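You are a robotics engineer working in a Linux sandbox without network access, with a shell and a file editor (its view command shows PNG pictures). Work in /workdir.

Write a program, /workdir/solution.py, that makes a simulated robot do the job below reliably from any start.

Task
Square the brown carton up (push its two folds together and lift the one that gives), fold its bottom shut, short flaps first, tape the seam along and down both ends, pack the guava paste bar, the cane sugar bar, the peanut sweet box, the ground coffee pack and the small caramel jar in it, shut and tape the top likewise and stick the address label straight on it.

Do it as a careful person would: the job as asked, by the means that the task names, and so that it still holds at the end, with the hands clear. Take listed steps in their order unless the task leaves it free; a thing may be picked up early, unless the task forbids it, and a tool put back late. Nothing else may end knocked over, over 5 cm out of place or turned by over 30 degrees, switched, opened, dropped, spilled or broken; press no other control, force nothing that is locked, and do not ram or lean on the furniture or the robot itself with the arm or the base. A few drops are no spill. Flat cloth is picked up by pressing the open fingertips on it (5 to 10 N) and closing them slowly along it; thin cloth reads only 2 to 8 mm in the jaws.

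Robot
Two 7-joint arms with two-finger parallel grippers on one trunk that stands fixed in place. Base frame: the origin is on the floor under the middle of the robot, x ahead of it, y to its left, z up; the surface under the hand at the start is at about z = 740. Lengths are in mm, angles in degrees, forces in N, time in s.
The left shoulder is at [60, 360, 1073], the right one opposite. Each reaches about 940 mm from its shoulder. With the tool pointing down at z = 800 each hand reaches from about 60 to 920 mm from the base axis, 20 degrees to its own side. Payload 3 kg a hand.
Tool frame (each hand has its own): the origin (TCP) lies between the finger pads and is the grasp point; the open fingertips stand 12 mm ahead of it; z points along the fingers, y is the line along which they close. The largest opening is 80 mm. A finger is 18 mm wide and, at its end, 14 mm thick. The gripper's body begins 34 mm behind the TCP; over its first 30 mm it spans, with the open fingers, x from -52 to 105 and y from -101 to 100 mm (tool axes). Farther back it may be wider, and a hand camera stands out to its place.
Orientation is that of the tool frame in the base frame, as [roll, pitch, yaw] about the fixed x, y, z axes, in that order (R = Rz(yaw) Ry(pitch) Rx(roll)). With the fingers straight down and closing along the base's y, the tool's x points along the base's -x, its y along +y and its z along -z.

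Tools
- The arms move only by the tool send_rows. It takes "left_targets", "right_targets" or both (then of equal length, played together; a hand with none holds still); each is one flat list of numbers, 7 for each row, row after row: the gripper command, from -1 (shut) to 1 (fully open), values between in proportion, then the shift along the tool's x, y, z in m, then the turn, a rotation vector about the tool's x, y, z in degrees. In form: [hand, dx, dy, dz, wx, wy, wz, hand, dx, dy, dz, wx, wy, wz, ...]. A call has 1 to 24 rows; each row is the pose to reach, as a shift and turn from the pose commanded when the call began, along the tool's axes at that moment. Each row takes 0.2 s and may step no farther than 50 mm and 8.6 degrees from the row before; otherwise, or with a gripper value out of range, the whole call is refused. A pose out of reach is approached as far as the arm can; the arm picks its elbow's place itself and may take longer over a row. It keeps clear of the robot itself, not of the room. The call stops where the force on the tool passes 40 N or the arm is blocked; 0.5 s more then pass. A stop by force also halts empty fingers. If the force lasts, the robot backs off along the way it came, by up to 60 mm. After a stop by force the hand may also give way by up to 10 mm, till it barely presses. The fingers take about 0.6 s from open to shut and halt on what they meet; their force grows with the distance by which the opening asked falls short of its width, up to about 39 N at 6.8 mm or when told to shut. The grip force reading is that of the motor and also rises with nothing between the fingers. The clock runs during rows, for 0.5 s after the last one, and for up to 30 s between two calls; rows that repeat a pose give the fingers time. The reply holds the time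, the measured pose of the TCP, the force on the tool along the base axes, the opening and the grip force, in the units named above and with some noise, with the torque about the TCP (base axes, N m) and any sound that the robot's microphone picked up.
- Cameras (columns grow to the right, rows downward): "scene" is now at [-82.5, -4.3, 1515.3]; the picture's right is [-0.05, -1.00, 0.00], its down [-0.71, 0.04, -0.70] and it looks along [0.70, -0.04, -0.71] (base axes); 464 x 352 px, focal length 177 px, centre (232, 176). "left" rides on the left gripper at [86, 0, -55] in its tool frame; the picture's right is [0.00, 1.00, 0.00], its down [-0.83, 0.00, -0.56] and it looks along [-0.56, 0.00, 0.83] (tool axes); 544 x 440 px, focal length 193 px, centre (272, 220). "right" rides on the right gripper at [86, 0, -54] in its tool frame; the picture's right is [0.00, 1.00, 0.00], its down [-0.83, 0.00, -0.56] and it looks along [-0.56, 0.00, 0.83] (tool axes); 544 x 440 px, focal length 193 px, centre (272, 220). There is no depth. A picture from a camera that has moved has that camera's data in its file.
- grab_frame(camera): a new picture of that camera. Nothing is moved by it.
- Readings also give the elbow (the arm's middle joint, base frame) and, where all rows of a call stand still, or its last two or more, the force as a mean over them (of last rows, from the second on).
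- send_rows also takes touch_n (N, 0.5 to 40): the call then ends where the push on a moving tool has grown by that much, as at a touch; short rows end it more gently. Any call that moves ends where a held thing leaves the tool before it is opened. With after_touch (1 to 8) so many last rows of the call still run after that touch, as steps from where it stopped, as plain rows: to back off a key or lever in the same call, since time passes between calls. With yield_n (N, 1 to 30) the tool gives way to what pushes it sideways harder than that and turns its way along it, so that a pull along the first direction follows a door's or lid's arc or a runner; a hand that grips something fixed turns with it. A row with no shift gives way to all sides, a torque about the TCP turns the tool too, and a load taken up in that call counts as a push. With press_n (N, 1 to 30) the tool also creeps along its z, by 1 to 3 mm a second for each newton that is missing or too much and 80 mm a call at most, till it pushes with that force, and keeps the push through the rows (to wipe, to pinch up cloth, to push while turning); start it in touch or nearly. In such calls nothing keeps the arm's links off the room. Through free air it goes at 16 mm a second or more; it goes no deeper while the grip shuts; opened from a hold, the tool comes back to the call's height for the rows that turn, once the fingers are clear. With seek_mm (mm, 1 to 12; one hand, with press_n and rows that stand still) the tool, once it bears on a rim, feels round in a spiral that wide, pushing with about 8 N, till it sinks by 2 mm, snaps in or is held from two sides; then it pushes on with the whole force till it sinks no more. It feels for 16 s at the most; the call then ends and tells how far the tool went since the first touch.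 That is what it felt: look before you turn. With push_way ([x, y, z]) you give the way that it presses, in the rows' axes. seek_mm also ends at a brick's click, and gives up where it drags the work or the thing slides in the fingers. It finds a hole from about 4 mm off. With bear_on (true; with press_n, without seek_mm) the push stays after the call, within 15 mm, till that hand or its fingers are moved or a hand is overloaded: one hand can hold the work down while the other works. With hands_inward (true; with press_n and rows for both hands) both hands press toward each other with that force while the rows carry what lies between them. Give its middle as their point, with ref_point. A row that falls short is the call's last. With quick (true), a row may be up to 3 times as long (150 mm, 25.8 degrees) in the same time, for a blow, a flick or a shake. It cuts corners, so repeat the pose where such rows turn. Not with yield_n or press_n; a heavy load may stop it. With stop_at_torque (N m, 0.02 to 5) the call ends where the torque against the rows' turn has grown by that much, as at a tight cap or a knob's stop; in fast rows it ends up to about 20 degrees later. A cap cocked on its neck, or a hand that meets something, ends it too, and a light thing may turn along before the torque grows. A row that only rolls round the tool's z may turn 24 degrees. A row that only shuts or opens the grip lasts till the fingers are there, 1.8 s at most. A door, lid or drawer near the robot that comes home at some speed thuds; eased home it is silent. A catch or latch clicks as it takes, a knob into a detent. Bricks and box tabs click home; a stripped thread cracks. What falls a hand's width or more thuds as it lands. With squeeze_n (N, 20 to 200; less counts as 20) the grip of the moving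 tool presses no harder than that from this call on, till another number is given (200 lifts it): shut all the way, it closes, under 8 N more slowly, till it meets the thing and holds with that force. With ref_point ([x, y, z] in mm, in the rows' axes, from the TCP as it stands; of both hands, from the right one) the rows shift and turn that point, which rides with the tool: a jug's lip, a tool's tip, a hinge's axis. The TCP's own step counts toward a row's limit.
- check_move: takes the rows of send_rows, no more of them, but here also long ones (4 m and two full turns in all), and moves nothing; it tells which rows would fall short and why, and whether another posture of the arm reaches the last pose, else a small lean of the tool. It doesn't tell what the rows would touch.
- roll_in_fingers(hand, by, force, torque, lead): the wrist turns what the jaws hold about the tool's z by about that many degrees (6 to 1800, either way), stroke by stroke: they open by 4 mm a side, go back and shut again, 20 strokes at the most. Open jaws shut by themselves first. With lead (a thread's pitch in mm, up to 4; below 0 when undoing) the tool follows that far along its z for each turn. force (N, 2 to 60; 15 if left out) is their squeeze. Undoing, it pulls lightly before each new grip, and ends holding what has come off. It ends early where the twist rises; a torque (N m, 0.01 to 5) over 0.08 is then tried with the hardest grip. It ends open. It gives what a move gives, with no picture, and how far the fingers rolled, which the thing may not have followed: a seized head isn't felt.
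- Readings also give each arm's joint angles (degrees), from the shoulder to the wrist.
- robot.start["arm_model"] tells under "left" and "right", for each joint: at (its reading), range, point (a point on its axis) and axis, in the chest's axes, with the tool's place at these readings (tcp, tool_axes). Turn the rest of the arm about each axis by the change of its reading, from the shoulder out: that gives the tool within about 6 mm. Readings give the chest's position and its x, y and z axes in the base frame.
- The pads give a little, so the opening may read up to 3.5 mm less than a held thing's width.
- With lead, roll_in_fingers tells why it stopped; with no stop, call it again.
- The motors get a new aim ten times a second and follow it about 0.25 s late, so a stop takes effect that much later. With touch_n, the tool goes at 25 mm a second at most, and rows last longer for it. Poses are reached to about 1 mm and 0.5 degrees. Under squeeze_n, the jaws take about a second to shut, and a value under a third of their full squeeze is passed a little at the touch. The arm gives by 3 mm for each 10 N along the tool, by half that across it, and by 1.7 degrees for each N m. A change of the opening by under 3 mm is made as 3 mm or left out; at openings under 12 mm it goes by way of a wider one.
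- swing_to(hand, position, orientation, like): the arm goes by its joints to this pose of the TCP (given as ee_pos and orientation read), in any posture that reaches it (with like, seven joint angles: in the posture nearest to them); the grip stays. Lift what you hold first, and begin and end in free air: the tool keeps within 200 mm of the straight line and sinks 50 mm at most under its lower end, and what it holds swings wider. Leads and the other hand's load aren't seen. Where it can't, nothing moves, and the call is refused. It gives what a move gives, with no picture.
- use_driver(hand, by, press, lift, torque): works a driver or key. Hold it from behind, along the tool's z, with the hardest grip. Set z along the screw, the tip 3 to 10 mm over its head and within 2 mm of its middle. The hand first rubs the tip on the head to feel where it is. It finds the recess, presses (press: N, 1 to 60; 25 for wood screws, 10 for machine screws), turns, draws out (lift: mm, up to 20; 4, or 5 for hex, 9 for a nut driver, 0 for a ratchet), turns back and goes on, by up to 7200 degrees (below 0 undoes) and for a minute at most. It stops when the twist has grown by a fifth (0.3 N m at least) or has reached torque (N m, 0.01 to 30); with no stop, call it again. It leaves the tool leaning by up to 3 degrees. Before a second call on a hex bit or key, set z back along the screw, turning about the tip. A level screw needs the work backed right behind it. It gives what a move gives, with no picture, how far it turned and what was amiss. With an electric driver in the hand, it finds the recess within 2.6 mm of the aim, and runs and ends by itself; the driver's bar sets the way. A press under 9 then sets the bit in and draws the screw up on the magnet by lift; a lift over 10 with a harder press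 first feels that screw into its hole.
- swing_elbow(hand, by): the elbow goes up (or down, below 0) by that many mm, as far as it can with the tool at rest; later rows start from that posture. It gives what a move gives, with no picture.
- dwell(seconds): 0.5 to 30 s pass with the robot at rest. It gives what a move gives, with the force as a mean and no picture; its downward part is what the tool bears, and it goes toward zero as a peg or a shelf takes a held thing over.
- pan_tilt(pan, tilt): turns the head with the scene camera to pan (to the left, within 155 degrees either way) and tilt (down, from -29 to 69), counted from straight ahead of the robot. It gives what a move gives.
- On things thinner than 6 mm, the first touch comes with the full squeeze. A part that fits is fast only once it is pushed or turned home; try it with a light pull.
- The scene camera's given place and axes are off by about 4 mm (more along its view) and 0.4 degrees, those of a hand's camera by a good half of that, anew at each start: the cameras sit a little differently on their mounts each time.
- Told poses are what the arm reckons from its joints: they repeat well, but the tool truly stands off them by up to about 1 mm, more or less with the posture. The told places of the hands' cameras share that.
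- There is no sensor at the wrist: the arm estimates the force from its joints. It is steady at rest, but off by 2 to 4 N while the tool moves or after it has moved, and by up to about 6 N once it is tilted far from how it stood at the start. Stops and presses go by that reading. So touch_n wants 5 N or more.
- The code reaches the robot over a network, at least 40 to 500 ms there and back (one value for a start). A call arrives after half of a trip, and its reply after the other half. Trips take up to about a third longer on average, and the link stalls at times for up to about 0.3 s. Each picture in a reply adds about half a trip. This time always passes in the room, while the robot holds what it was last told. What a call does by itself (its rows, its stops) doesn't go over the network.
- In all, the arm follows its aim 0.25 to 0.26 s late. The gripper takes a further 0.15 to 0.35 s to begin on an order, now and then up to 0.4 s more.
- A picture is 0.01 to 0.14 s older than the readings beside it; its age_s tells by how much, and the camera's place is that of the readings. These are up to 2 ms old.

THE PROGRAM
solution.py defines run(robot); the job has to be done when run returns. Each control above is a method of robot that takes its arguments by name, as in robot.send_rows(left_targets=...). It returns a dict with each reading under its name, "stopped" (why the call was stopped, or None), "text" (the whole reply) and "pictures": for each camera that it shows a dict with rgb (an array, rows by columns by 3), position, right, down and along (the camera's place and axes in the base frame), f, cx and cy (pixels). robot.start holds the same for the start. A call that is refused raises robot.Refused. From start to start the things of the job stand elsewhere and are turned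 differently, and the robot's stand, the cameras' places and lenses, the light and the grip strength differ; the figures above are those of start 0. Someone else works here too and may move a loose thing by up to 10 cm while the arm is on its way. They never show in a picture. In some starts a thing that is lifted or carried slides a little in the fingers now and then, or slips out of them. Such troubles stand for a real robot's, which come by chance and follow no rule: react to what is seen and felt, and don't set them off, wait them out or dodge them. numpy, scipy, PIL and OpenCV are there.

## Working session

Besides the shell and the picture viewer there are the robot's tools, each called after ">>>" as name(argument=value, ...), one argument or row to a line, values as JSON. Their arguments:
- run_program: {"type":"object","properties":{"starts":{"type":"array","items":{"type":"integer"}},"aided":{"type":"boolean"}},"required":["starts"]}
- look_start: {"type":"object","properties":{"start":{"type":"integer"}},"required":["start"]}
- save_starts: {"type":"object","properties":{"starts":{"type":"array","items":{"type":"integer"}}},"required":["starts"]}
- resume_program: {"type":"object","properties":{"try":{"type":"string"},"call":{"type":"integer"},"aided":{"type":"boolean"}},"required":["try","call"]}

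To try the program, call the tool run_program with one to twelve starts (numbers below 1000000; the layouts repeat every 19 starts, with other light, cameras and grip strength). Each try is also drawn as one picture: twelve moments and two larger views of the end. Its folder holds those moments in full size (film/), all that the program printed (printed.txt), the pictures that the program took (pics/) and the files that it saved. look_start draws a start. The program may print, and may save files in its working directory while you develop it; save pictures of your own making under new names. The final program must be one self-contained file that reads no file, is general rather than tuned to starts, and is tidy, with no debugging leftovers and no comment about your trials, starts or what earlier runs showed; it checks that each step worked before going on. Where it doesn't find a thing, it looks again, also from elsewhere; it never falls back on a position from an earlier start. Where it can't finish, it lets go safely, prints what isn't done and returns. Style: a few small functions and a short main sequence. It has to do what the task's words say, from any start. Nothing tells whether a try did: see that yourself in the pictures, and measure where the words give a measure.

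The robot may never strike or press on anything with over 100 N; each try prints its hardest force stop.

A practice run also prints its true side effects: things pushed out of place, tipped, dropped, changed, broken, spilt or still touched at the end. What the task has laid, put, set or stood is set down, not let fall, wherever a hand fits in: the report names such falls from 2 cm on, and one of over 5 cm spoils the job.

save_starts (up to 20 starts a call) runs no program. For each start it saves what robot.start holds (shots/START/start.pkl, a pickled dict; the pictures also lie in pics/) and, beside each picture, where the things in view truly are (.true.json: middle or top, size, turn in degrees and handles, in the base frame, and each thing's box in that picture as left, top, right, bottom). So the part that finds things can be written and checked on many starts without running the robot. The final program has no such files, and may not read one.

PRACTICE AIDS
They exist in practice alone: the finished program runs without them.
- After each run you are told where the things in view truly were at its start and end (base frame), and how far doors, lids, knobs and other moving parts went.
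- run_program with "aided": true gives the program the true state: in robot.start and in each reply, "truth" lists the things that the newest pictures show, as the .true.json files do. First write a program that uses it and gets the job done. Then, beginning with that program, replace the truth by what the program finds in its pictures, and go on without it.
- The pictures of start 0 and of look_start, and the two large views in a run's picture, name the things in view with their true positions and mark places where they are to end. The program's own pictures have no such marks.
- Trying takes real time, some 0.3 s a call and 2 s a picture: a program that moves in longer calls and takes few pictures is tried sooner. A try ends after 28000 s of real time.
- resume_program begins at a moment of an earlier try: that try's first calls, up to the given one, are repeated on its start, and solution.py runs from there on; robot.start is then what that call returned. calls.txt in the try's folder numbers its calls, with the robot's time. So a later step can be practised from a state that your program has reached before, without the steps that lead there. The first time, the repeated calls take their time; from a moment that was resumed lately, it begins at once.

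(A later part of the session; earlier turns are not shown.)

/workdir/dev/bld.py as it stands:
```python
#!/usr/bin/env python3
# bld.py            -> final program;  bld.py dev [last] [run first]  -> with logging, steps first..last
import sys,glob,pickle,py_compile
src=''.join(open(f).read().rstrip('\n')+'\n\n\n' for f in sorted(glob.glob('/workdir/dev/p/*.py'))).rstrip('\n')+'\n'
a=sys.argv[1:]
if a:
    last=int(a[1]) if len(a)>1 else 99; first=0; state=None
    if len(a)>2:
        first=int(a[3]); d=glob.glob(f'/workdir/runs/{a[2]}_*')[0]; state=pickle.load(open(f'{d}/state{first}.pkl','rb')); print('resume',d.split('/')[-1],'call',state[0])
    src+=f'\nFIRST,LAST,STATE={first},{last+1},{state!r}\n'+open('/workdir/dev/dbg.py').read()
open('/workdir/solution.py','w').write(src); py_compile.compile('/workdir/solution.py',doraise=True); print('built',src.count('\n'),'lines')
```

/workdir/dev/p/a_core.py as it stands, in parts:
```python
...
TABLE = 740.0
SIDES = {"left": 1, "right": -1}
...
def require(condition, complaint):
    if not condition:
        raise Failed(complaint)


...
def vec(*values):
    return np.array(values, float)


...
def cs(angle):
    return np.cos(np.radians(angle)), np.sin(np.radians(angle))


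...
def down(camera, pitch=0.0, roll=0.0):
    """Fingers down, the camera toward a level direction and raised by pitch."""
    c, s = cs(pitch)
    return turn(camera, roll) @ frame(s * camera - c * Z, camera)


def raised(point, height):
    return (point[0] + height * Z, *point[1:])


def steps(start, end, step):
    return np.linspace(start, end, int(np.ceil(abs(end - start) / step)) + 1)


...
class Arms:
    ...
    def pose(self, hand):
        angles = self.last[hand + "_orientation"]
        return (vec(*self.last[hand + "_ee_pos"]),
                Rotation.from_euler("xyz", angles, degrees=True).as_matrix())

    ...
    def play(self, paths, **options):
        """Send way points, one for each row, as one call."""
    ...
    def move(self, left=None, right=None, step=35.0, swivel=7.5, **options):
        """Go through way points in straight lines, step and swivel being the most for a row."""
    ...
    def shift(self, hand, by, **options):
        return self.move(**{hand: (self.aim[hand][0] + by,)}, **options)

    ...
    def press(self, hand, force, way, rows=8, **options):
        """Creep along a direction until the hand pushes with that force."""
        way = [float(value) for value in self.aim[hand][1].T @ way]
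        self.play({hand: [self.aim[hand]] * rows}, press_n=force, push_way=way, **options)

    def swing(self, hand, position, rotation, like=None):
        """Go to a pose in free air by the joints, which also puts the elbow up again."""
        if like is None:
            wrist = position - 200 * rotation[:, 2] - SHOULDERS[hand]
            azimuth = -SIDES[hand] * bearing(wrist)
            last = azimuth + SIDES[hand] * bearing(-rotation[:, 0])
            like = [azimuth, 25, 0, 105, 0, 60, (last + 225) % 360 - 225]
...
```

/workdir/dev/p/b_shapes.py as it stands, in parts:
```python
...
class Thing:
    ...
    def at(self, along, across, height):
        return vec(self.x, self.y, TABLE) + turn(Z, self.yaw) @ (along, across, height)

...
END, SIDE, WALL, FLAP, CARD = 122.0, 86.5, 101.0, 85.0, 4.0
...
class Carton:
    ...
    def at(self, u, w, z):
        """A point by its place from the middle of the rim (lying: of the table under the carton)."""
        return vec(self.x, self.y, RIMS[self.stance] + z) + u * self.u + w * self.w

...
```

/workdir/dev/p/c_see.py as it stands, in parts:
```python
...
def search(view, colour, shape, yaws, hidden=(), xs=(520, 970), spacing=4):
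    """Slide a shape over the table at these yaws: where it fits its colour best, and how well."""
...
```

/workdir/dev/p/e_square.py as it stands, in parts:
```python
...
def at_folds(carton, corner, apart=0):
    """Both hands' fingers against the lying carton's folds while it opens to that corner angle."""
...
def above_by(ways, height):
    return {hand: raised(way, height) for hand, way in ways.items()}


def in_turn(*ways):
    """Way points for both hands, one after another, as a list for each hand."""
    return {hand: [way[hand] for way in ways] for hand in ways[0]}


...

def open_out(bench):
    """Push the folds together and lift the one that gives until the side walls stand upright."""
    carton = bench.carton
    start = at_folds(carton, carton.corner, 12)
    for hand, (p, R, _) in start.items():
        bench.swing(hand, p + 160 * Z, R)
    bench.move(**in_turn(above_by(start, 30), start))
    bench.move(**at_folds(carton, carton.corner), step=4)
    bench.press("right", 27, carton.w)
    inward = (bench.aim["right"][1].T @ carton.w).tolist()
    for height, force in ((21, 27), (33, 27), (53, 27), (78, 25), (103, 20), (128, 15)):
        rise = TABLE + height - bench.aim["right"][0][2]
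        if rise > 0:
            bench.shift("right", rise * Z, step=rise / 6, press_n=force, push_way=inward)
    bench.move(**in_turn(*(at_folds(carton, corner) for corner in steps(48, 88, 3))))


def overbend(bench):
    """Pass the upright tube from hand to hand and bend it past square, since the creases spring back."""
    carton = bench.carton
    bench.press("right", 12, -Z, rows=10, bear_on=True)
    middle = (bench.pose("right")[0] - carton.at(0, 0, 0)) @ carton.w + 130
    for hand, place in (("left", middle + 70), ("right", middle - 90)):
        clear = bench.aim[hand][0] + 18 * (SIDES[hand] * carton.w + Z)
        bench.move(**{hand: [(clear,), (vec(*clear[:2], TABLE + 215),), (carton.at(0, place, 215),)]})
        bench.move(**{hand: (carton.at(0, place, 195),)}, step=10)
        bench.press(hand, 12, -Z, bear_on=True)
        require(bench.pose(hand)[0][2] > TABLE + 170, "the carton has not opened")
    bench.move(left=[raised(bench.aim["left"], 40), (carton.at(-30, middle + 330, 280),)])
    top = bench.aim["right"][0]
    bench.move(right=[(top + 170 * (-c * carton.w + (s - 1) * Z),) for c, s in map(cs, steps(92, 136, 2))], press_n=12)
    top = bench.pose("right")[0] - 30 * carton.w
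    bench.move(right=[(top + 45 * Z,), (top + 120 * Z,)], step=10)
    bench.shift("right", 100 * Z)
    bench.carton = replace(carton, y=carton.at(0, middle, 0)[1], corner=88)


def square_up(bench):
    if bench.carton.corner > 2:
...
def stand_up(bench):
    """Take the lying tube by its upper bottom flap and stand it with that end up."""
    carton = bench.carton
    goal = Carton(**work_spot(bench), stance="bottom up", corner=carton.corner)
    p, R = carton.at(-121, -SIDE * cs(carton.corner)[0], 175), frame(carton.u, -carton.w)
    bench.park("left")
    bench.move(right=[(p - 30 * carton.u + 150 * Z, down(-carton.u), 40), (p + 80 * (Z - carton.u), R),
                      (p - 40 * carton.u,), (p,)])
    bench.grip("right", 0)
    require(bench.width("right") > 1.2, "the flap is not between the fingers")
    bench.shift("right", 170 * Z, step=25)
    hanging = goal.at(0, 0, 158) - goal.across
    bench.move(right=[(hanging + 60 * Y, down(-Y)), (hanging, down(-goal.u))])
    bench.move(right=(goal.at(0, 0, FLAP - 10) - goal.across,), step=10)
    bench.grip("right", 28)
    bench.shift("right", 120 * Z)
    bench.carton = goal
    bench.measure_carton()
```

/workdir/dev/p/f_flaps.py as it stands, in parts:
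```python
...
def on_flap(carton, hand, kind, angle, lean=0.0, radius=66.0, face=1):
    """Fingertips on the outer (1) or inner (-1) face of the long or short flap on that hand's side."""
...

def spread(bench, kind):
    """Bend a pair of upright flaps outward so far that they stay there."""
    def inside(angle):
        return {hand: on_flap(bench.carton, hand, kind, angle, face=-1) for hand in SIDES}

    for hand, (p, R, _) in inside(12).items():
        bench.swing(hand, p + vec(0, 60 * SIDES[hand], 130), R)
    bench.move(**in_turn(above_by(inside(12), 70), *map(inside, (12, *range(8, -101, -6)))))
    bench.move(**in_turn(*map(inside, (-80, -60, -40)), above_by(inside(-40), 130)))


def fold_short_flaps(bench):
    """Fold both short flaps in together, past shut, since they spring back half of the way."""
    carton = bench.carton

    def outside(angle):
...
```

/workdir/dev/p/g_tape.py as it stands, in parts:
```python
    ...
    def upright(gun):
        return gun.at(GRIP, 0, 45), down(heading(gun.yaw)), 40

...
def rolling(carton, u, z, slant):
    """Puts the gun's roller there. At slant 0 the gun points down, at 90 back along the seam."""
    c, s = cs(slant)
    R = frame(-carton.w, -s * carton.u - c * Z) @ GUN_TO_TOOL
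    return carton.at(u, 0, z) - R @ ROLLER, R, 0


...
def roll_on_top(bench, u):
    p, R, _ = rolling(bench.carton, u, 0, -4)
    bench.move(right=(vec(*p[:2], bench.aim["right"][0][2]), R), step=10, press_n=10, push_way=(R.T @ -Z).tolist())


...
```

```bash
cd /workdir; ls runs/093_start21 runs/093_start21/film runs/093_start21/pics; cut -c1-200 runs/093_start0/log.txt | sed -n '18,75p'; cat dev/sq.py
```

```text
runs/093_start21:
calls.txt
film
film.png
fit003.pkl
fit003_card.jpg
fit007.pkl
fit007_card.jpg
fit015.pkl
fit015_card.jpg
log.txt
pics
printed.txt
solution.py
state0.pkl
state1.pkl

runs/093_start21/film:
00_0s.png
01_6s.png
02_12s.png
03_18s.png
04_25s.png
05_31s.png
06_36s.png
07_42s.png
08_48s.png
09_54s.png
10_58s.png
11_59s.png

runs/093_start21/pics:
000_left.json
000_left.png
000_right.json
000_right.png
000_scene.json
000_scene.png
003_left.json
003_left.png
004_right.json
004_right.png
005_right.json
005_right.png
006_left.json
006_left.png
007_left.json
007_left.png
009_right.json
009_right.png
018_left.json
018_left.png
019_right.json
019_right.png
045_scene.json
045_scene.png
046_left.json
046_left.png
047_right.json
047_right.png
  13 t20 lookouts>swing l[620 331 1100] F[2 2 0] w60.0 q[5 1 -2 113 0 66 3]
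  14 t22 lookouts>swing r[620 -330 1100] F[0 0 -1] w60.0 q[10 1 -7 113 0 66 3]
FIT 15 card 0.99 lying 590 -38 1.2 c2 flaps [0 0 0 0] | true in [548 47 828] yaw -89.0 bw [596 -122 752] lw=2
  17 t26 open_out>swing l[585 186 913] F[0 0 0] w60.0 q[9 14 10 126 -4 40 -68]
  18 t28 open_out>swing r[595 -264 915] F[-1 -1 0] w60.0 q[6 12 5 128 -2 40 -80]
  19 t30 square_up>open_out l[587 185 754] F[0 -1 2] w50.0 r[595 -262 755] F[0 0 -2] w50.0
  20 t32 square_up>open_out l[586 175 753] F[2 2 0] w50.0 r[595 -252 754] F[0 -2 -2] w50.0
  21 t34 open_out>press r[596 -241 754] F[1 -25 0] w50.0
  22 t36 square_up>open_out r[595 -240 761] F[2 -25 -1] w50.0
  23 t38 square_up>open_out r[596 -239 773] F[0 -27 0] w50.0
  24 t40 square_up>open_out r[596 -235 795] F[0 -21 2] w50.0
  25 t42 square_up>open_out r[596 -228 819] F[1 -18 4] w50.0
  26 t44 square_up>open_out r[595 -218 842] F[0 -11 4] w50.0
  27 t46 square_up>open_out r[594 -205 866] F[0 -4 0] w50.0
  28 t49 square_up>open_out l[589 176 761] F[-1 21 17] w50.0 r[594 -145 910] F[-1 -14 7] w50.0
  29 t52 overbend>press r[594 -143 906] F[-2 -11 12] w50.0
  30 t55 square_up>overbend l[588 58 955] F[1 2 0] w50.0
  31 t56 square_up>overbend l[588 57 935] F[-1 1 -1] w50.0
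  32 t59 overbend>press l[588 56 929] F[-2 2 12] w50.0
  33 t60 square_up>overbend r[590 -100 953] F[2 -1 -2] w50.0
  34 t62 square_up>overbend r[592 -103 936] F[1 0 -1] w50.0
  35 t64 overbend>press r[592 -103 928] F[-4 -2 13] w49.6
  36 t67 square_up>overbend l[552 318 1016] F[2 2 -1] w50.0
  37 t72 square_up>overbend r[590 20 885] F[-1 -1 1] w49.8
  38 t76 square_up>overbend r[590 -11 1005] F[0 -1 -3] w50.0
  39 t77 square_up>overbend r[589 -11 1105] F[-1 0 -2] w50.0
  40 t79 measure_carton>swing l[600 207 1190] F[0 0 -2] w50.0 q[5 -3 4 107 23 74 -87]
  41 t80 measure_carton>swing r[600 -234 1190] F[0 -1 -2] w50.0 q[2 -4 4 107 23 75 -90]
FIT 42 card 0.98 lying 596 -35 0.4 c64 flaps [0 0 0 0] | true in [551 -2 828] yaw -89.0 bw [597 -71 901] lw=66
STEP 2 stand it bottom up n=43 t=80
  44 t85 park>swing l[620 330 1100] F[1 1 0] w50.0 q[2 1 2 113 0 66 3]
  45 t90 stand_up r[412 -75 1016] F[-1 -2 1] w40.0
  46 t93 stand_up r[474 -74 914] F[-4 -2 1] w40.0
  47 t95 stand_up>grip r[474 -74 914] F[-4 -2 0] w3.2
  48 t98 stand_up r[474 -75 1085] F[-2 0 1] w3.2
  49 t104 stand_up r[547 -38 1085] F[-1 -1 -1] w3.2
  50 t106 stand_up r[547 -58 1085] F[0 0 -2] w3.2
  51 t108 stand_up r[547 -58 1002] F[1 0 -1] w3.2
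  52 t110 stand_up>grip r[547 -58 1002] F[0 0 -1] w28.0
  53 t112 stand_up r[547 -58 1123] F[-1 -1 -1] w28.0
  54 t115 measure_carton>swing l[600 190 1190] F[3 2 -2] w50.0 q[6 -2 5 106 23 74 -86]
  55 t120 measure_carton>swing r[600 -250 1190] F[0 0 -1] w28.0 q[-6 -4 10 108 23 76 -92]
FIT 56 card 0.98 bottom up 623 -16 -45.2 c75 flaps [7 2 7 2] | true in [638 -38 921] yaw 135.0 bw [547 -59 876] bbf=-1 lw=73
STEP 3 spread the long bottom flaps n=57 t=120
  58 t123 spread>swing l[681 69 1131] F[0 0 -2] w50.0 q[22 24 4 76 -2 80 -109]
  59 t126 spread>swing r[565 -102 1132] F[0 -1 0] w28.0 q[5 2 23 108 -1 71 -17]
  60 t130 spread_long_flaps>spread l[683 33 1093] F[2 0 -1] w50.0 r[567 -67 1092] F[1 -1 -2] w50.0 stopped in row 4 (left hand): the arm was blocked (arm near the other arm); the commanded pose is now
FAIL 3 spread the long bottom flaps Failed stopped in row 4 (left hand): the arm was blocked (arm near the other arm); the commanded pose is now the measured one @ spread_long_flaps>spread>move><genex
    bbf=-1 lw=73
RL=rot('z',-90)@DOWN; RR=rot('z',90)@DOWN
def V(*a): return np.array(a,float)
def cs(d): return np.cos(np.radians(d)),np.sin(np.radians(d))
def T(b,name): return next(t for t in b.last['truth'] if t['name']==name)
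def hold(b,h,n,rows=4,**kw):
    return b.play({h:[(*b.cmd[h],b.grip[h])]*rows},press_n=n,**kw)
def drag17(b):
    b.go(left=[((680,110,900),DOWN,.5),((680,110,775),)], right=[((680,-130,900),DOWN,.5),((680,-130,775),)])
    b.go(left=((680,110,762.5),),right=((680,-130,764),))
    pl,pr=b.cmd['left'][0],b.cmd['right'][0]
    b.go(left=(pl+(-125,-35,0),),right=(pr+(-125,-35,0),),step=15)
    b.go(left=((555,75,860),),right=((555,-165,860),))
def square(b,x,y):
    "x,y: middle of the flat carton"
    b.go(left=[((x,y+220,860),RL,.25),((x,y+220,753.5),)],right=[((x,y-220,860),RR,.25),((x,y-220,753.5),)])
    def tips(th):
        c,s=cs(th); fold=y+205+np.interp(th,[2,28,60],[0,5,-50])
        push=np.interp(th,[2,8,20,45,90],[15,15,3,1,1])
        l=V(x,fold+max(9,54-55*c/s)-push,753.5)
        r=V(x,fold-240-170*c-9-2*s+push,747.5+170*s-np.interp(th,[20,60],[0,12]))
        return (l,RL,.25),(r,RR,.25)
    l,r=tips(2); b.go(left=(l[0]+(0,14,0),),right=(r[0]+(0,-14,0),),step=4); brief(b,'squeeze'); ang(b)
    way=list(RR.T@V(0,1,0))
    hold(b,'right',27,8,push_way=way); brief(b,'press'); ang(b)
    for dz in (8,12,20,25):
        b.go(right=(b.cmd['right'][0]+(0,0,dz),),step=dz/6,press_n=27,push_way=way); brief(b,'lift'); ang(b)
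    for ths in ((30,35,40,45),(50,55,60,65,70,75,80,85,88)):
        w=[tips(t) for t in ths]; b.play({'left':[k[0] for k in w],'right':[k[1] for k in w]}); brief(b,'arc%d'%ths[-1]); ang(b)
    hold(b,'right',12,10,bear_on=True); brief(b,'bear'); ang(b)
    p=b.cmd['left'][0]; mid=b.pose('right')[0][1]+130
    b.go(left=[(p+(0,20,20),),((x,p[1]+20,960),),((x,mid+60,960),),((x,mid+60,935),)]); brief(b,'ltop'); ang(b)
    hold(b,'left',12,8,bear_on=True); brief(b,'bear'); ang(b)
    p=b.cmd['right'][0]
    b.go(right=[(p+(0,-15,15),),((x,p[1]-15,950),),((x,mid-80,950),),((x,mid-80,935),)])
    hold(b,'right',12,8,bear_on=True); brief(b,'bear'); ang(b)
    b.go(left=[(b.cmd['left'][0]+(0,0,40),),((x-30,mid+330,1020),)])
    p=b.pose('right')[0]
    def arc(th): 
        c,s=cs(th); return p+170*V(0,-c,s-1)
    def rel(ths,n):
        d=b.cmd['right'][0]-arc(ths[0])
        b.play({'right':[(arc(t)+d,RR,.25) for t in ths]},press_n=n); brief(b,str(ths[-1]),'r'); ang(b)
    rel(range(90,137,2),12)
    p=b.pose('right')[0]
    b.go(right=[(p+(0,-30,45),),(p+(0,-30,120),)],step=10); ang(b)
    b.last=b.r.dwell(seconds=2); b.snap('scene'); ang(b)
def stand(b,x,y,to,yaw=0):
    "x,y: middle of the top wall of the lying tube"
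    R=frame((1,0,0),(0,-1,0)); p=V(x-136+15,y,915)
    b.go(right=[((x-150,y,1050),DOWN,0),(p+(-80,0,80),R),(p+(-40,0,0),),(p,)]); brief(b,'at flap','r')
    b.go(right=(p,R,-1)); b.play({'right':[(p,R,-1)]*4}); brief(b,'pinch','r'); ang(b)
    b.go(right=(p+(0,0,170),),step=25); brief(b,'lift','r'); b.snap('scene'); ang(b)
    R1=rot('y',90)@R
    q=V(to[0],to[1],1085)+rot('z',yaw)@V(0,-86,0)
    b.go(right=[(q+(0,60,0),R1),(q,rot('z',yaw)@DOWN)]); brief(b,'hang','r'); b.snap('scene'); ang(b)
    b.go(right=(q+(0,0,-1085+740+272-15+5),),step=10); brief(b,'down','r'); b.snap('scene'); ang(b)
    b.go(right=(None,None,-.3)); b.go(right=(b.cmd['right'][0]+(0,0,80),)); b.snap('scene'); ang(b)
```

View /workdir/runs/093_start21/film/08_48s.png

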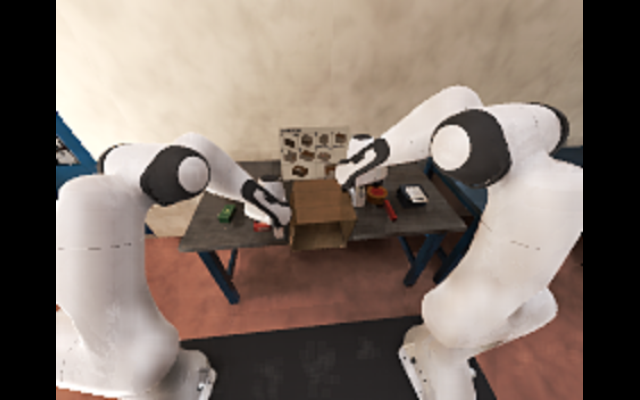

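View /workdir/runs/093_start21/film/09_54s.png

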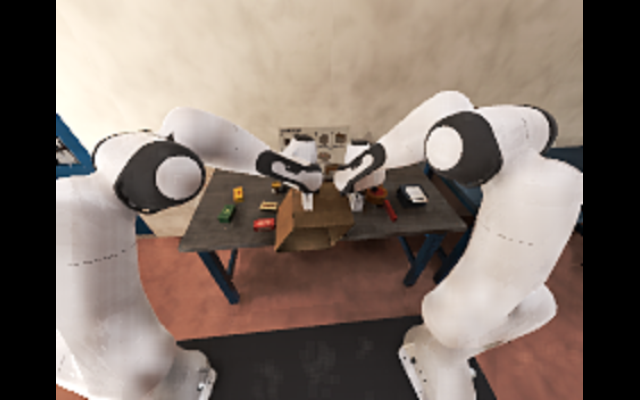

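```bash
cd /workdir/dev; python3 - <<'E'
import re
def sub(f,a,b):
    s=open(f).read(); assert s.count(a)==1,(f,a,s.count(a)); open(f,'w').write(s.replace(a,b))
open('ed.py','w').write('''def sub(f,a,b):
    f='/workdir/dev/p/'+[x for x in __import__('os').listdir('/workdir/dev/p') if x.startswith(f)][0]
    s=open(f).read(); assert s.count(a)==1,(f,a[:60],s.count(a)); open(f,'w').write(s.replace(a,b))
def fn(f,name,new):
    "replace top-level def/class"
    import re
    f='/workdir/dev/p/'+[x for x in __import__('os').listdir('/workdir/dev/p') if x.startswith(f)][0]
    s=open(f).read(); m=re.search(r'^(def|class) '+name+r'\\b.*?(?=^\\S|\\Z)',s,re.S|re.M); assert m,name
    open(f,'w').write(s[:m.start()]+(new.strip('\\n')+'\\n\\n\\n' if new else '')+s[m.end():])
''')
from ed import sub,fn
fn('e','open_out','''
def open_out(bench):
    """Push the folds together and lift the one that gives until the side walls stand upright."""
    carton = bench.carton
    start = at_folds(carton, carton.corner, 12)
    for hand, (p, R, _) in start.items():
        bench.swing(hand, p + 160 * Z, R)
    bench.move(**in_turn(above_by(start, 30), start))
    bench.move(**at_folds(carton, carton.corner), step=4)
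    if carton.corner < 12:
        bench.press("right", 27, carton.w)
        for height, force in ((21, 27), (33, 27), (53, 27), (78, 25), (103, 20), (128, 15)):
            rise = max(1, TABLE + height - bench.aim["right"][0][2])
            bench.rub("right", rise * Z, force, carton.w, step=rise / 6)
    first = 48 if carton.corner < 12 else carton.corner
    bench.move(**in_turn(*(at_folds(carton, corner) for corner in steps(first, 88, 3))))
    bench.press("right", 20, -Z)
    for _ in range(2):
        wide = (bench.pose("left")[0] - bench.pose("right")[0]) @ carton.w - 2 * END - 61
        bench.rub("right", np.clip(wide, 1, 18) * carton.w, 20, -Z, step=3)
    bench.press("right", 20, -Z, rows=4, bear_on=True)
''')
fn('e','overbend','''
def overbend(bench):
    """Pass the upright tube from hand to hand and bend it past square, since the creases spring back."""
    carton = bench.carton
    middle = (bench.pose("right")[0] - carton.at(0, 0, 0)) @ carton.w + 130
    for hand, place in (("left", middle + 70), ("right", middle - 90)):
        clear = bench.aim[hand][0] + 24 * SIDES[hand] * carton.w + 18 * Z
        bench.move(**{hand: (clear,)}, step=8)
        bench.move(**{hand: [(vec(*clear[:2], TABLE + 215),), (carton.at(0, place, 215),)]})
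        bench.move(**{hand: (carton.at(0, place, 195),)}, step=10)
        bench.press(hand, 18, -Z, bear_on=True)
        require(bench.pose(hand)[0][2] > TABLE + 178, "the carton has not opened")
    bench.move(left=[raised(bench.aim["left"], 40), (carton.at(-30, middle + 330, 280),)])
    for first, last, force in ((90, 112, 17), (112, 142, 12)):
        arc = np.array([170 * (s * Z - c * carton.w) for c, s in map(cs, steps(first, last, 2))])
        bench.move(right=[(p,) for p in bench.aim["right"][0] + arc[1:] - arc[0]], press_n=force)
    top = bench.pose("right")[0] - 30 * carton.w
    bench.move(right=[(top + 45 * Z,), (top + 120 * Z,)], step=10)
    bench.shift("right", 100 * Z)
    bench.carton = replace(carton, y=carton.at(0, middle - 30, 0)[1], corner=75)
''')
sub('a','''        """Creep along a direction until the hand pushes with that force."""
        way = [float(value) for value in self.aim[hand][1].T @ way]
        self.play({hand: [self.aim[hand]] * rows}, press_n=force, push_way=way, **options)
''','''        """Creep along a direction until the hand pushes with that force."""
        self.move(**{hand: [self.aim[hand]] * rows}, **self.pushing(hand, force, way), **options)

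    def rub(self, hand, by, force, way, **options):
        """Shift the hand while it pushes along another direction."""
        self.shift(hand, by, **self.pushing(hand, force, way), **options)

    def pushing(self, hand, force, way):
        return dict(press_n=force, push_way=(self.aim[hand][1].T @ way).tolist())
''')
fn('f','spread','''
def spread(bench, kind):
    """Bend a pair of upright flaps outward so far that they stay there."""
    carton = bench.carton

    def inside(angle):
        lean = np.interp(angle, (-40, 0), (0, 12))
        return {hand: on_flap(carton, hand, kind, angle, lean, face=-1) for hand in SIDES}

    first = 10 + np.clip(max((carton.left, carton.right) if kind == "long" else (carton.near, carton.far)), 2, 12)
    for hand, (p, R, _) in inside(first).items():
        bench.swing(hand, p + vec(0, 60 * SIDES[hand], 130), R)
    bench.move(**in_turn(above_by(inside(first), 70), *map(inside, steps(first, -100, 6))))
    bench.move(**in_turn(*map(inside, (-80, -60, -40)), above_by(inside(-40), 130)))
''')
E
grep -n "def on_flap" -A12 p/f_flaps.py | head -5; ./bld.py dev 5
```

```text
3:def on_flap(carton, hand, kind, angle, lean=0.0, radius=66.0, face=1):
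4-    """Fingertips on the outer (1) or inner (-1) face of the long or short flap on that hand's side."""
5-    if kind == "long":
6-        out, hinge = SIDES[hand] * carton.w, carton.at(0, 0, 0) + SIDES[hand] * carton.across
7-    else:
built 1246 lines
```

>>> run_program(
  starts=[21,0],
  aided=true,
)

```text
start 21: the program ran to its end; ended at 92 s after 55 calls; force stops 0; side effects: none; picture: runs/094_start21/film.png
truly, at the start (base frame, mm): brown carton middle [710.0, -25.0, 742.0], turned -90.0 degrees; guava paste bar middle [610.0, 180.0, 756.0], turned -88.0 degrees; brown carton inside top [665.0, -25.0, 828.0], turned -90.0 degrees; cane sugar bar middle [729.0, 157.0, 754.0], turned 79.0 degrees; peanut sweet box middle [841.0, 340.0, 757.0], turned -168.0 degrees; ground coffee pack middle [698.0, 369.0, 759.0], turned -10.0 degrees; small caramel jar middle [868.0, 136.0, 770.0], turned -170.0 degrees; address label middle [695.0, -585.0, 815.0], turned -90.0 degrees; brown carton back bottom flap middle [616.0, -195.0, 752.0], turned to 0.0 degrees (shut 90.0, open 0.0); brown carton back wall middle [710.0, -195.0, 752.0], turned to 178.0 degrees (shut 90.0, open 0.0); brown carton front bottom flap middle [616.0, -25.0, 742.0], turned to 0.0 degrees (shut 90.0, open 0.0); brown carton left bottom flap middle [620.0, 10.0, 749.0], turned to 0.0 degrees (shut 90.0, open 0.0); brown carton left wall middle [710.0, 10.0, 749.0], turned to 2.0 degrees (shut 90.0, open 0.0); brown carton back top flap middle [804.0, -195.0, 752.0], turned to 0.0 degrees (shut 90.0, open 0.0); red tape gun middle [724.0, -416.0, 769.0], turned 2.0 degrees; brown carton left top flap middle [800.0, 10.0, 749.0], turned to 0.0 degrees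 (shut 90.0, open 0.0)
truly, at the end (base frame, mm): brown carton middle [598.0, -59.0, 742.0], turned -89.0 degrees; guava paste bar middle [610.0, 180.0, 756.0], turned -88.0 degrees; brown carton inside top [553.0, -59.0, 828.0], turned -89.0 degrees; cane sugar bar middle [729.0, 157.0, 754.0], turned 79.0 degrees; peanut sweet box middle [841.0, 340.0, 757.0], turned -168.0 degrees; ground coffee pack middle [698.0, 369.0, 759.0], turned -10.0 degrees; small caramel jar middle [868.0, 136.0, 770.0], turned -170.0 degrees; address label middle [695.0, -585.0, 815.0], turned -90.0 degrees; brown carton back bottom flap middle [505.0, -137.0, 897.0], turned to 0.0 degrees (shut 90.0, open 0.0); brown carton right bottom flap middle [510.0, -220.0, 818.0], turned to 0.0 degrees (shut 90.0, open 0.0); brown carton back wall middle [599.0, -136.0, 897.0], turned to 117.0 degrees (shut 90.0, open 0.0); brown carton left bottom flap middle [507.0, 23.0, 820.0], turned to 0.0 degrees (shut 90.0, open 0.0); brown carton right wall middle [600.0, -219.0, 819.0], turned to 63.0 degrees (shut 90.0, open 0.0); brown carton front bottom flap middle [504.0, -60.0, 742.0], turned to 0.2 degrees (shut 90.0, open 0.0); brown carton back top flap middle [693.0, -134.0, 897.0], turned to 0.0 degrees (shut 90.0, open 0.0); brown carton left wall middle [597.0, 25.0, 820.0], turned to 63.0 degrees (shut 90.0, open 0.0)
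truly, parts that move: brown carton back bottom flap turns from 90 (shut) to 0 (open) degrees: 0 at the start, 0 to 0 on the way, 0 at the end; brown carton back wall turns from 90 (shut) to 0 (open) degrees: 178 at the start, 49.1 to 178 on the way, 117 at the end; brown carton front bottom flap turns from 90 (shut) to 0 (open) degrees: 0 at the start, 0 to 0.2 on the way, 0.2 at the end; brown carton left bottom flap turns from 90 (shut) to 0 (open) degrees: 0 at the start, 0 to 0 on the way, 0 at the end; brown carton left wall turns from 90 (shut) to 0 (open) degrees: 2 at the start, 2 to 130.9 on the way, 63 at the end; brown carton back top flap turns from 90 (shut) to 0 (open) degrees: 0 at the start, 0 to 0 on the way, 0 at the end; brown carton left top flap turns from 90 (shut) to 0 (open) degrees: 0 at the start, 0 to 0 on the way, 0 at the end; brown carton front top flap turns from 90 (shut) to 0 (open) degrees: 0 at the start, 0 to 0.1 on the way, 0.1 at the end
ended: a pose was out of reach

start 0: the program ran to its end; ended at 69 s after 39 calls; force stops 0; side effects: none; picture: runs/094_start0/film.png
truly, at the start (base frame, mm): guava paste bar middle [575.0, 258.0, 756.0], turned -54.0 degrees; brown carton inside top [665.0, 75.0, 828.0], turned -90.0 degrees; cane sugar bar middle [755.0, 309.0, 754.0], turned -83.0 degrees; peanut sweet box middle [847.0, 295.0, 757.0], turned 52.0 degrees; ground coffee pack middle [794.0, 488.0, 759.0], turned 75.0 degrees; small caramel jar middle [665.0, 386.0, 770.0], turned -84.0 degrees; address label middle [695.0, -485.0, 815.0], turned -90.0 degrees; brown carton back bottom flap middle [616.0, -95.0, 752.0], turned to 0.0 degrees (shut 90.0, open 0.0); brown carton right bottom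 flap middle [620.0, -130.0, 745.0], turned to -0.0 degrees (shut 90.0, open 0.0); brown carton back wall middle [710.0, -95.0, 752.0], turned to 178.0 degrees (shut 90.0, open 0.0); brown carton front bottom flap middle [616.0, 75.0, 742.0], turned to 0.0 degrees (shut 90.0, open 0.0); brown carton left bottom flap middle [620.0, 110.0, 749.0], turned to 0.0 degrees (shut 90.0, open 0.0); brown carton left wall middle [710.0, 110.0, 749.0], turned to 2.0 degrees (shut 90.0, open 0.0); brown carton back top flap middle [804.0, -95.0, 752.0], turned to 0.0 degrees (shut 90.0, open 0.0); red tape gun middle [724.0, -316.0, 769.0], turned 2.0 degrees; brown carton front top flap middle [804.0, 75.0, 742.0], turned to 0.0 degrees (shut 90.0, open 0.0)
truly, at the end (base frame, mm): guava paste bar middle [570.0, 302.0, 756.0], turned -45.0 degrees; brown carton inside top [546.0, 129.0, 828.0], turned -90.0 degrees; cane sugar bar middle [755.0, 309.0, 754.0], turned -83.0 degrees; peanut sweet box middle [847.0, 295.0, 757.0], turned 52.0 degrees; ground coffee pack middle [794.0, 488.0, 759.0], turned 75.0 degrees; small caramel jar middle [665.0, 386.0, 770.0], turned -84.0 degrees; address label middle [695.0, -485.0, 815.0], turned -90.0 degrees; brown carton back wall middle [592.0, -15.0, 834.0], turned to 148.6 degrees (shut 90.0, open 0.0); brown carton right wall middle [592.0, -64.0, 786.0], turned to 31.4 degrees (shut 90.0, open 0.0); brown carton back bottom flap middle [498.0, -16.0, 834.0], turned to 0.0 degrees (shut 90.0, open 0.0); brown carton left wall middle [591.0, 178.0, 790.0], turned to 31.4 degrees (shut 90.0, open 0.0); brown carton right bottom flap middle [502.0, -65.0, 786.0], turned to 0.0 degrees (shut 90.0, open 0.0); brown carton back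 top flap middle [686.0, -15.0, 834.0], turned to 0.0 degrees (shut 90.0, open 0.0); brown carton right top flap middle [682.0, -63.0, 786.0], turned to -0.0 degrees (shut 90.0, open 0.0); brown carton left bottom flap middle [501.0, 177.0, 790.0], turned to 0.0 degrees (shut 90.0, open 0.0); brown carton left top flap middle [681.0, 179.0, 790.0], turned to 0.0 degrees (shut 90.0, open 0.0)
truly, parts that move: brown carton back bottom flap turns from 90 (shut) to 0 (open) degrees: 0 at the start, 0 to 0 on the way, 0 at the end; brown carton right bottom flap turns from 90 (shut) to 0 (open) degrees: -0 at the start, -0 to -0 on the way, 0 at the end; brown carton back wall turns from 90 (shut) to 0 (open) degrees: 178 at the start, 90.2 to 178 on the way, 148.6 at the end; brown carton front bottom flap turns from 90 (shut) to 0 (open) degrees: 0 at the start, 0 to 0.3 on the way, 0.3 at the end; brown carton left bottom flap turns from 90 (shut) to 0 (open) degrees: 0 at the start, 0 to 0 on the way, 0 at the end; brown carton left wall turns from 90 (shut) to 0 (open) degrees: 2 at the start, 2 to 89.9 on the way, 31.4 at the end; brown carton back top flap turns from 90 (shut) to 0 (open) degrees: 0 at the start, 0 to 0 on the way, 0 at the end; brown carton front top flap turns from 90 (shut) to 0 (open) degrees: 0 at the start, 0 to 0 on the way, 0 at the end
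ended: the carton has not opened
```

```bash
cd /workdir; cut -c1-200 runs/094_start0/log.txt | sed -n '33,75p'; cut -c1-250 runs/094_start21/log.txt | sed -n '33,75p'
```

```text
  29 t54 open_out>press r[591 -146 905] F[-1 -13 20] w50.0
  30 t56 open_out>rub r[591 -130 907] F[-3 -16 21] w50.0
  31 t58 open_out>rub r[592 -125 908] F[0 -14 20] w50.0
  32 t59 open_out>press r[592 -125 908] F[0 -14 20] w50.0
  33 t61 square_up>overbend l[587 191 771] F[1 2 -2] w50.0
  34 t64 square_up>overbend l[588 74 955] F[2 1 0] w50.0
  35 t65 square_up>overbend l[588 74 934] F[1 0 0] w50.0
  36 t67 overbend>press l[588 75 898] F[2 3 2] w50.0
FAIL 1 square the carton up Failed the carton has not opened @ square_up>overbend>require
    lw=44
  29 t45 open_out>press r[593 -216 907] F[-4 -5 22] w50.4
  30 t46 open_out>rub r[594 -213 907] F[-4 -7 23] w50.7
  31 t46 open_out>rub r[594 -212 907] F[-3 -8 19] w50.7
  32 t48 open_out>press r[594 -212 907] F[-3 -8 19] w50.7
  33 t49 square_up>overbend l[589 115 771] F[1 -2 0] w50.1
  34 t52 square_up>overbend l[590 -12 955] F[0 1 0] w50.1
  35 t53 square_up>overbend l[590 -12 935] F[1 -1 2] w50.1
  36 t55 overbend>press l[590 -13 927] F[-3 2 18] w50.4
  37 t56 square_up>overbend r[592 -234 901] F[0 0 0] w50.1
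  38 t58 square_up>overbend r[592 -172 955] F[1 0 0] w50.1
  39 t59 square_up>overbend r[592 -171 935] F[-1 0 3] w50.1
  40 t61 overbend>press r[592 -172 925] F[-4 -2 16] w50.1
  41 t65 square_up>overbend l[559 249 1014] F[-1 0 0] w50.1
  42 t68 square_up>overbend r[593 -107 927] F[-4 0 19] w50.1
  43 t71 square_up>overbend r[591 -37 888] F[0 0 2] w50.1
  44 t74 square_up>overbend r[591 -68 1008] F[-1 0 -1] w50.1
  45 t76 square_up>overbend r[591 -68 1108] F[0 1 0] w50.1
  46 t78 measure_carton>swing l[600 109 1190] F[0 -1 0] w50.1 q[3 1 16 103 22 70 -77]
  47 t80 measure_carton>swing r[600 -332 1190] F[-1 -1 1] w50.1 q[-4 -4 0 106 22 80 -100]
FIT 48 card 0.98 lying 600 -102 0.8 c61 flaps [0 0 0 0] | true in [553 -59 828] yaw -89.0 bw [599 -136 897] lw=63
STEP 2 stand it bottom up n=49 t=80
  50 t83 park>swing l[620 330 1100] F[1 -3 0] w50.1 q[-4 1 7 113 0 66 3]
  51 t88 stand_up r[416 -146 1016] F[0 1 2] w40.0
  52 t91 stand_up r[409 -145 975] F[0 -2 3] w40.0 right hand out of reach, approached as far as the arm can: row 6 (row 6: the arm would meet the robot's body; 
FAIL 2 stand it bottom up Failed a pose was out of reach @ stand_up>move><genexpr>>play>call>call>require
    lw=63
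```

```bash
cd /workdir; tail -5 runs/094_start21/calls.txt | cut -c1-400; cat dev/kin.py | head -70; sed -n 1,60p dev/ps.py
```

```text
51 88.2 s send_rows
52 91.2 s send_rows
53 91.3 s grab_frame
54 91.4 s grab_frame
55 91.5 s grab_frame
import numpy as np, pickle
from scipy.spatial.transform import Rotation as Rot
from lib0 import *
S=pickle.load(open('/workdir/shots/0/start.pkl','rb'))
def rv(a,t):
    K=np.array([[0,-a[2],a[1]],[a[2],0,-a[0]],[-a[1],a[0],0]]); return np.eye(3)+np.sin(t)*K+(1-np.cos(t))*K@K
class Arm:
    def __init__(s,h):
        m=S['arm_model'][h]; c=np.array(S['chest position'])
        s.q0=np.radians(m['at']); s.P=np.array(m['point'])+c; s.A=np.array([unit(a) for a in m['axis']])
        s.tcp=np.array(m['tcp'])+c; s.R0=np.array(m['tool_axes']).T; s.rng=np.radians(m['range'])
        s.home=np.radians([0,10,0,110,0,60,0])
    def fk(s,q):
        R=np.eye(3);t=np.zeros(3);P=[];A=[]
        for i in range(7):
            p=R@s.P[i]+t;a=R@s.A[i];P.append(p);A.append(a)
            Q=rv(a,q[i]-s.q0[i]);R=Q@R;t=Q@(t-p)+p
        return R@s.tcp+t,R@s.R0,np.array(P),np.array(A)
    def ik(s,p,R,q=None,it=150):
        q=(s.home if q is None else np.radians(q)).copy()
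        for k in range(it):
            x,Q,P,A=s.fk(q)
            e=np.r_[(p-x)/300,Rot.from_matrix(R@Q.T).as_rotvec()]
            if np.linalg.norm(e)<1e-3:break
            J=np.vstack([np.cross(A,x-P).T/300,A.T])
            n=np.linalg.norm(e)
            if n>.3:e=e*.3/n
            free=np.ones(7)
            for _ in range(3):
                Jf=J*free
                d=Jf.T@np.linalg.solve(Jf@Jf.T+1e-3*np.eye(6),e)
                bad=((q+d<s.rng[:,0])|(q+d>s.rng[:,1]))&(free>0)
                if not bad.any():break
                free[bad]=0
            q=np.clip(q+d,s.rng[:,0],s.rng[:,1])
        x,Q,P,A=s.fk(q)
        return np.degrees(q),np.linalg.norm(p-x),np.degrees(Rot.from_matrix(R@Q.T).magnitude()),P
ARM={h:Arm(h) for h in('left','right')}
def chk(h,p,R,q=None,tag=''):
    q,e,a,P=ARM[h].ik(np.array(p,float),R,q)
    print(tag,h,np.round(p),'q',np.round(q).astype(int),'err %.0f %.0f'%(e,a),'elbow',np.round(P[3]),'wrist',np.round(P[4]));return q
if __name__=='__main__':
    print(ARM['right'].fk(np.radians([32, 43, -26, 92, 4, 52, 99]))[0])
    for y in(200,100,0,-100,-200):
        for x in (550,650,750):
            chk('right',(x,y,800),DOWN)
    for y in(150,0,-150):
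        chk('right',(600,y,1000),rot('y',-90)@DOWN)
from kin import *
for f in ('sq.py','fl.py','tp.py'): exec(open(f).read())
def sp1(w,u,v):
    u=u-w*(w@u); v=v-w*(w@v); return np.arctan2(w@np.cross(u,v),u@v)
def sp2(w1,w2,u,v):
    c=w1@w2; a=(c*(w2@u)-w1@v)/(c*c-1); b=(c*(w1@v)-w2@u)/(c*c-1); n=np.cross(w1,w2)
    g=(u@u-a*a-b*b-2*a*b*c)/(n@n)
    if g<0: return []
    return [(sp1(w1,z,v),sp1(w2,u,z)) for z in (a*w1+b*w2+s*np.sqrt(g)*n for s in (1,-1))]
def allik(h,p,R,step=4,margin=3):
    m=ARM[h]; A,P=m.A,m.P; lo,hi=np.degrees(m.rng.T); out=[]; Sh,W=P[1],P[5]
    Rg=R@m.R0.T; tg=p-Rg@m.tcp
    for q7 in np.arange(lo[6]+margin,hi[6]-margin,step):
        Q7=rv(A[6],-(np.radians(q7)-m.q0[6])); G=Rg@Q7; t=Rg@(P[6]-Q7@P[6])+tg
        d=np.linalg.norm(G@W+t-Sh); w=A[3]; u=W-P[3]; v=Sh-P[3]; dd=d*d-(w@(u-v))**2; u=u-w*(w@u); v=v-w*(w@v)
        c=(u@u+v@v-dd)/2/np.linalg.norm(u)/np.linalg.norm(v)
        if abs(c)>1: continue
        for d4 in (sp1(w,u,v)+s*np.arccos(c) for s in (1,-1)):
            q4=(np.degrees(d4+m.q0[3])+180)%360-180
            if not 28<q4<hi[3]-margin: continue
            R4=rv(w,d4); a=R4.T@(Sh-P[3])+P[3]-W; b=G.T@(Sh-t)-W; b*=np.linalg.norm(a)/np.linalg.norm(b)
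            for d5,d6 in sp2(A[4],A[5],b,a):
                M=G@(R4@rv(A[4],d5)@rv(A[5],d6)).T
                for d1,d2 in sp2(A[0],A[1],A[2],M@A[2]):
                    N=(rv(A[0],d1)@rv(A[1],d2)).T@M; d3=sp1(A[2],A[1],N@A[1])
                    q=np.degrees(np.array([d1,d2,d3,d4,d5,d6,0])+m.q0); q[:6]=(q[:6]+180)%360-180; q[6]=q7
                    if (q>lo+margin).all() and (q<hi-margin).all() and abs(q[0])<100: out.append(q)
    return np.array(out)
def dp(h,path,jump=22):
    "path of best least margin"
    lo,hi=np.degrees(ARM[h].rng.T); prev=None; hist=[]
    for i,(p,R) in enumerate(path):
        Q=allik(h,p,R)
        if not len(Q): return 'none at %d'%i
        m=np.minimum(Q-lo,hi-Q).min(1)
        if prev is None: sc=m; bp=None; cost=0*m
        else:
            D=np.abs(Q[:,None]-prev[None]).max(2); S_=np.where(D<jump,np.minimum(sc[None],m[:,None]),-99)
            bp=(S_-.01*(cost[None]+D**2/10)).argmax(1); k=np.arange(len(Q)); sc=S_[k,bp]; cost=cost[bp]+D[k,bp]**2/10
            if sc.max()<0: return 'break at %d'%i
        prev=Q; hist.append((Q,bp))
    j=(sc-.01*cost).argmax(); best=sc[j]; o=[]
    for Q,bp in hist[::-1]:
        o.append(Q[j]); j=bp[j] if bp is not None else 0
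    return best,np.array(o[::-1])
def dense(ws,n=5):
    ws=np.array(ws,float); return [a+(b-a)*k/n for a,b in zip(ws,ws[1:]) for k in range(n)]+[ws[-1]]
```

```bash
cd /workdir/dev; python3 - <<'E'
from ed import sub,fn
fn('e','at_folds','''
def astride(carton, fold, corner):
    """The right hand over the lying tube's upper right edge: one finger on its top, one on its side.

    fold tells how far to the left of the carton's middle the fold on the table lies.
    """
    (c, s), roll_ = cs(corner), np.interp(corner, (10, 45), (10, 18))
    R, lower = down(-carton.u, 0, -roll_), 80 * cs(roll_)[1]
    tip = carton.at(0, fold - 242 - 170 * c + lower * min(c / s, lower / 80), max(4 + 170 * s - lower, 4))
    return tip - R @ (0, -40, 12), R, 80


def at_folds(carton, corner, apart=0):
    """Both hands' fingers against the lying carton's folds while it opens to that corner angle."""
    c, s = cs(corner)
    fold = 120 + 85 * cs(carton.corner)[0]
    left = fold + max(9, 54 - 55 / np.tan(np.radians(carton.corner))) + apart
    if corner > carton.corner:
        fold = left + 5 - max(9, 54 - 55 * c / s)
    return dict(left=(carton.at(0, left, 13.5), down(carton.w), 50), right=astride(carton, fold - apart, corner))
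''')
fn('e','open_out','''
def open_out(bench):
    """Push the folds together and lift the one that gives until the side walls stand upright."""
    carton = bench.carton
    start = at_folds(carton, carton.corner, 12)
    for hand, (p, R, _) in start.items():
        bench.swing(hand, p + 160 * Z, R)
    bench.move(**in_turn(above_by(start, 30), start))
    bench.move(**at_folds(carton, carton.corner), step=4)
    if carton.corner < 12:
        bench.press("right", 27, carton.w)
        for rise, force in ((8, 27), (12, 27), (20, 27), (25, 25), (25, 20), (25, 15)):
            bench.rub("right", rise * Z, force, carton.w, step=rise / 6)
    first = 48 if carton.corner < 12 else carton.corner
    bench.move(**in_turn(*(at_folds(carton, corner) for corner in steps(first, 92, 3))))
    bench.press("right", 18, -Z, bear_on=True)
    require(bench.pose("right")[0][2] > TABLE + 168, "the carton has not opened")
''')
fn('e','overbend','''
def overbend(bench):
    """Bend the upright tube past square as far as it goes, since the creases spring back."""
    carton = bench.carton
    upright = bench.pose("right")[0]
    fold = (upright - astride(carton, 0, 90)[0]) @ carton.w
    bench.shift("left", 24 * carton.w + 10 * Z, step=6)
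    bench.move(left=[raised(bench.aim["left"], 200), (carton.at(0, fold + 200, 300),)])
    for first, last, force in ((90, 110, 17), (110, 132, 12)):
        arc = np.array([astride(carton, fold, corner)[0] for corner in steps(first, last, 2)])
        bench.move(right=[(p,) for p in bench.aim["right"][0] + arc[1:] - arc[0]], press_n=force,
                   push_way=(bench.aim["right"][1].T @ -Z).tolist())
    bench.press("right", 20, -Z, rows=10)
    there = bench.pose("right")[0]
    bent = 90 + np.degrees(np.arccos(min(1, 1 + (there - upright)[2] / 170)))
    fold = (there - astride(carton, 0, bent)[0]) @ carton.w
    bench.move(right=[raised(astride(carton, fold, corner), 6) for corner in steps(bent, 66, 4)])
    bench.shift("right", 160 * Z)
    bench.carton = replace(carton, y=carton.at(0, fold - 145, 0)[1], corner=72)
''')
sub('e','''(p - 30 * carton.u + 150 * Z, down(-carton.u), 40), (p + 80 * (Z - carton.u), R),
                      (p - 40 * carton.u,), (p,)])''','''(p + 170 * Z, down(-carton.u), 40), (p - 36 * carton.u + 120 * Z, R),
                      (p - 36 * carton.u,), (p,)])''')
sub('g','''    bench.move(right=(vec(*p[:2], bench.aim["right"][0][2]), R), step=10, press_n=10, push_way=(R.T @ -Z).tolist())''',
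'''    bench.rub("right", (p - bench.aim["right"][0]) * (1, 1, 0), 10, -Z, step=10)''')
sub('g','''    p, R, _ = rolling(bench.carton, u, 0, -4)''','''    p = rolling(bench.carton, u, 0, -4)[0]''')
sub('e','''        bench.move(right=[(p,) for p in bench.aim["right"][0] + arc[1:] - arc[0]], press_n=force,
                   push_way=(bench.aim["right"][1].T @ -Z).tolist())''','''        bench.move(right=[(p,) for p in bench.aim["right"][0] + arc[1:] - arc[0]], **bench.pushing("right", force, -Z))''')
E
sed -i 's/^    if colour == .card.: cv2.imwrite/    if colour == "card": cv2.imwrite/' dbg.py
./bld.py dev 5
```

```text
built 1251 lines
```

>>> run_program(
  starts=[0],
  aided=true,
)

```text
start 0: the program ran to its end; ended at 47 s after 31 calls; force stops 1, the hardest at 49 N; side effects: sweets carton back is still touched; sweets carton left is still touched; picture: runs/095_start0/film.png
truly, at the start (base frame, mm): guava paste bar middle [575.0, 258.0, 756.0], turned -54.0 degrees; brown carton inside top [665.0, 75.0, 828.0], turned -90.0 degrees; cane sugar bar middle [755.0, 309.0, 754.0], turned -83.0 degrees; peanut sweet box middle [847.0, 295.0, 757.0], turned 52.0 degrees; ground coffee pack middle [794.0, 488.0, 759.0], turned 75.0 degrees; small caramel jar middle [665.0, 386.0, 770.0], turned -84.0 degrees; address label middle [695.0, -485.0, 815.0], turned -90.0 degrees; brown carton back bottom flap middle [616.0, -95.0, 752.0], turned to 0.0 degrees (shut 90.0, open 0.0); brown carton right bottom flap middle [620.0, -130.0, 745.0], turned to -0.0 degrees (shut 90.0, open 0.0); brown carton back wall middle [710.0, -95.0, 752.0], turned to 178.0 degrees (shut 90.0, open 0.0); brown carton front bottom flap middle [616.0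, 75.0, 742.0], turned to 0.0 degrees (shut 90.0, open 0.0); brown carton left bottom flap middle [620.0, 110.0, 749.0], turned to 0.0 degrees (shut 90.0, open 0.0); brown carton left wall middle [710.0, 110.0, 749.0], turned to 2.0 degrees (shut 90.0, open 0.0); brown carton back top flap middle [804.0, -95.0, 752.0], turned to 0.0 degrees (shut 90.0, open 0.0); red tape gun middle [724.0, -316.0, 769.0], turned 2.0 degrees; brown carton front top flap middle [804.0, 75.0, 742.0], turned to 0.0 degrees (shut 90.0, open 0.0)
truly, at the end (base frame, mm): brown carton middle [592.0, 78.0, 772.0], turned -88.0 degrees; guava paste bar middle [575.0, 258.0, 756.0], turned -54.0 degrees; brown carton inside top [546.0, 99.0, 856.0], turned -88.0 degrees; cane sugar bar middle [755.0, 309.0, 754.0], turned -83.0 degrees; peanut sweet box middle [847.0, 295.0, 757.0], turned 52.0 degrees; ground coffee pack middle [794.0, 488.0, 759.0], turned 75.0 degrees; small caramel jar middle [665.0, 386.0, 770.0], turned -84.0 degrees; address label middle [695.0, -485.0, 815.0], turned -90.0 degrees; brown carton left wall middle [591.0, 114.0, 770.0], turned to 2.1 degrees (shut 90.0, open 0.0); brown carton back wall middle [596.0, -84.0, 825.0], turned to 177.9 degrees (shut 90.0, open 0.0); brown carton left bottom flap middle [501.0, 111.0, 770.0], turned to 0.0 degrees (shut 90.0, open 0.0); brown carton left top flap middle [680.0, 116.0, 770.0], turned to 0.0 degrees (shut 90.0, open 0.0); brown carton back bottom flap middle [502.0, -86.0, 825.0], turned to 0.0 degrees (shut 90.0, open 0.0); brown carton back top flap middle [690.0, -81.0, 825.0], turned to 0.0 degrees (shut 90.0, open 0.0); brown carton front bottom flap middle [498.0, 75.0, 772.0], turned to 0.2 degrees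 (shut 90.0, open 0.0); brown carton front top flap middle [685.0, 81.0, 772.0], turned to 0.0 degrees (shut 90.0, open 0.0)
truly, parts that move: brown carton back bottom flap turns from 90 (shut) to 0 (open) degrees: 0 at the start, 0 to 0 on the way, 0 at the end; brown carton right bottom flap turns from 90 (shut) to 0 (open) degrees: -0 at the start, -0 to -0 on the way, 0 at the end; brown carton back wall turns from 90 (shut) to 0 (open) degrees: 178 at the start, 177.9 to 178 on the way, 177.9 at the end; brown carton front bottom flap turns from 90 (shut) to 0 (open) degrees: 0 at the start, 0 to 0.2 on the way, 0.2 at the end; brown carton left bottom flap turns from 90 (shut) to 0 (open) degrees: 0 at the start, 0 to 0 on the way, 0 at the end; brown carton left wall turns from 90 (shut) to 0 (open) degrees: 2 at the start, 2 to 2.1 on the way, 2.1 at the end; brown carton back top flap turns from 90 (shut) to 0 (open) degrees: 0 at the start, 0 to 0 on the way, 0 at the end; brown carton front top flap turns from 90 (shut) to 0 (open) degrees: 0 at the start, 0 to 0 on the way, 0 at the end
ended: stopped in row 3 (right hand): the force on the tool passed its limit at 49 N (the readings are from
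```

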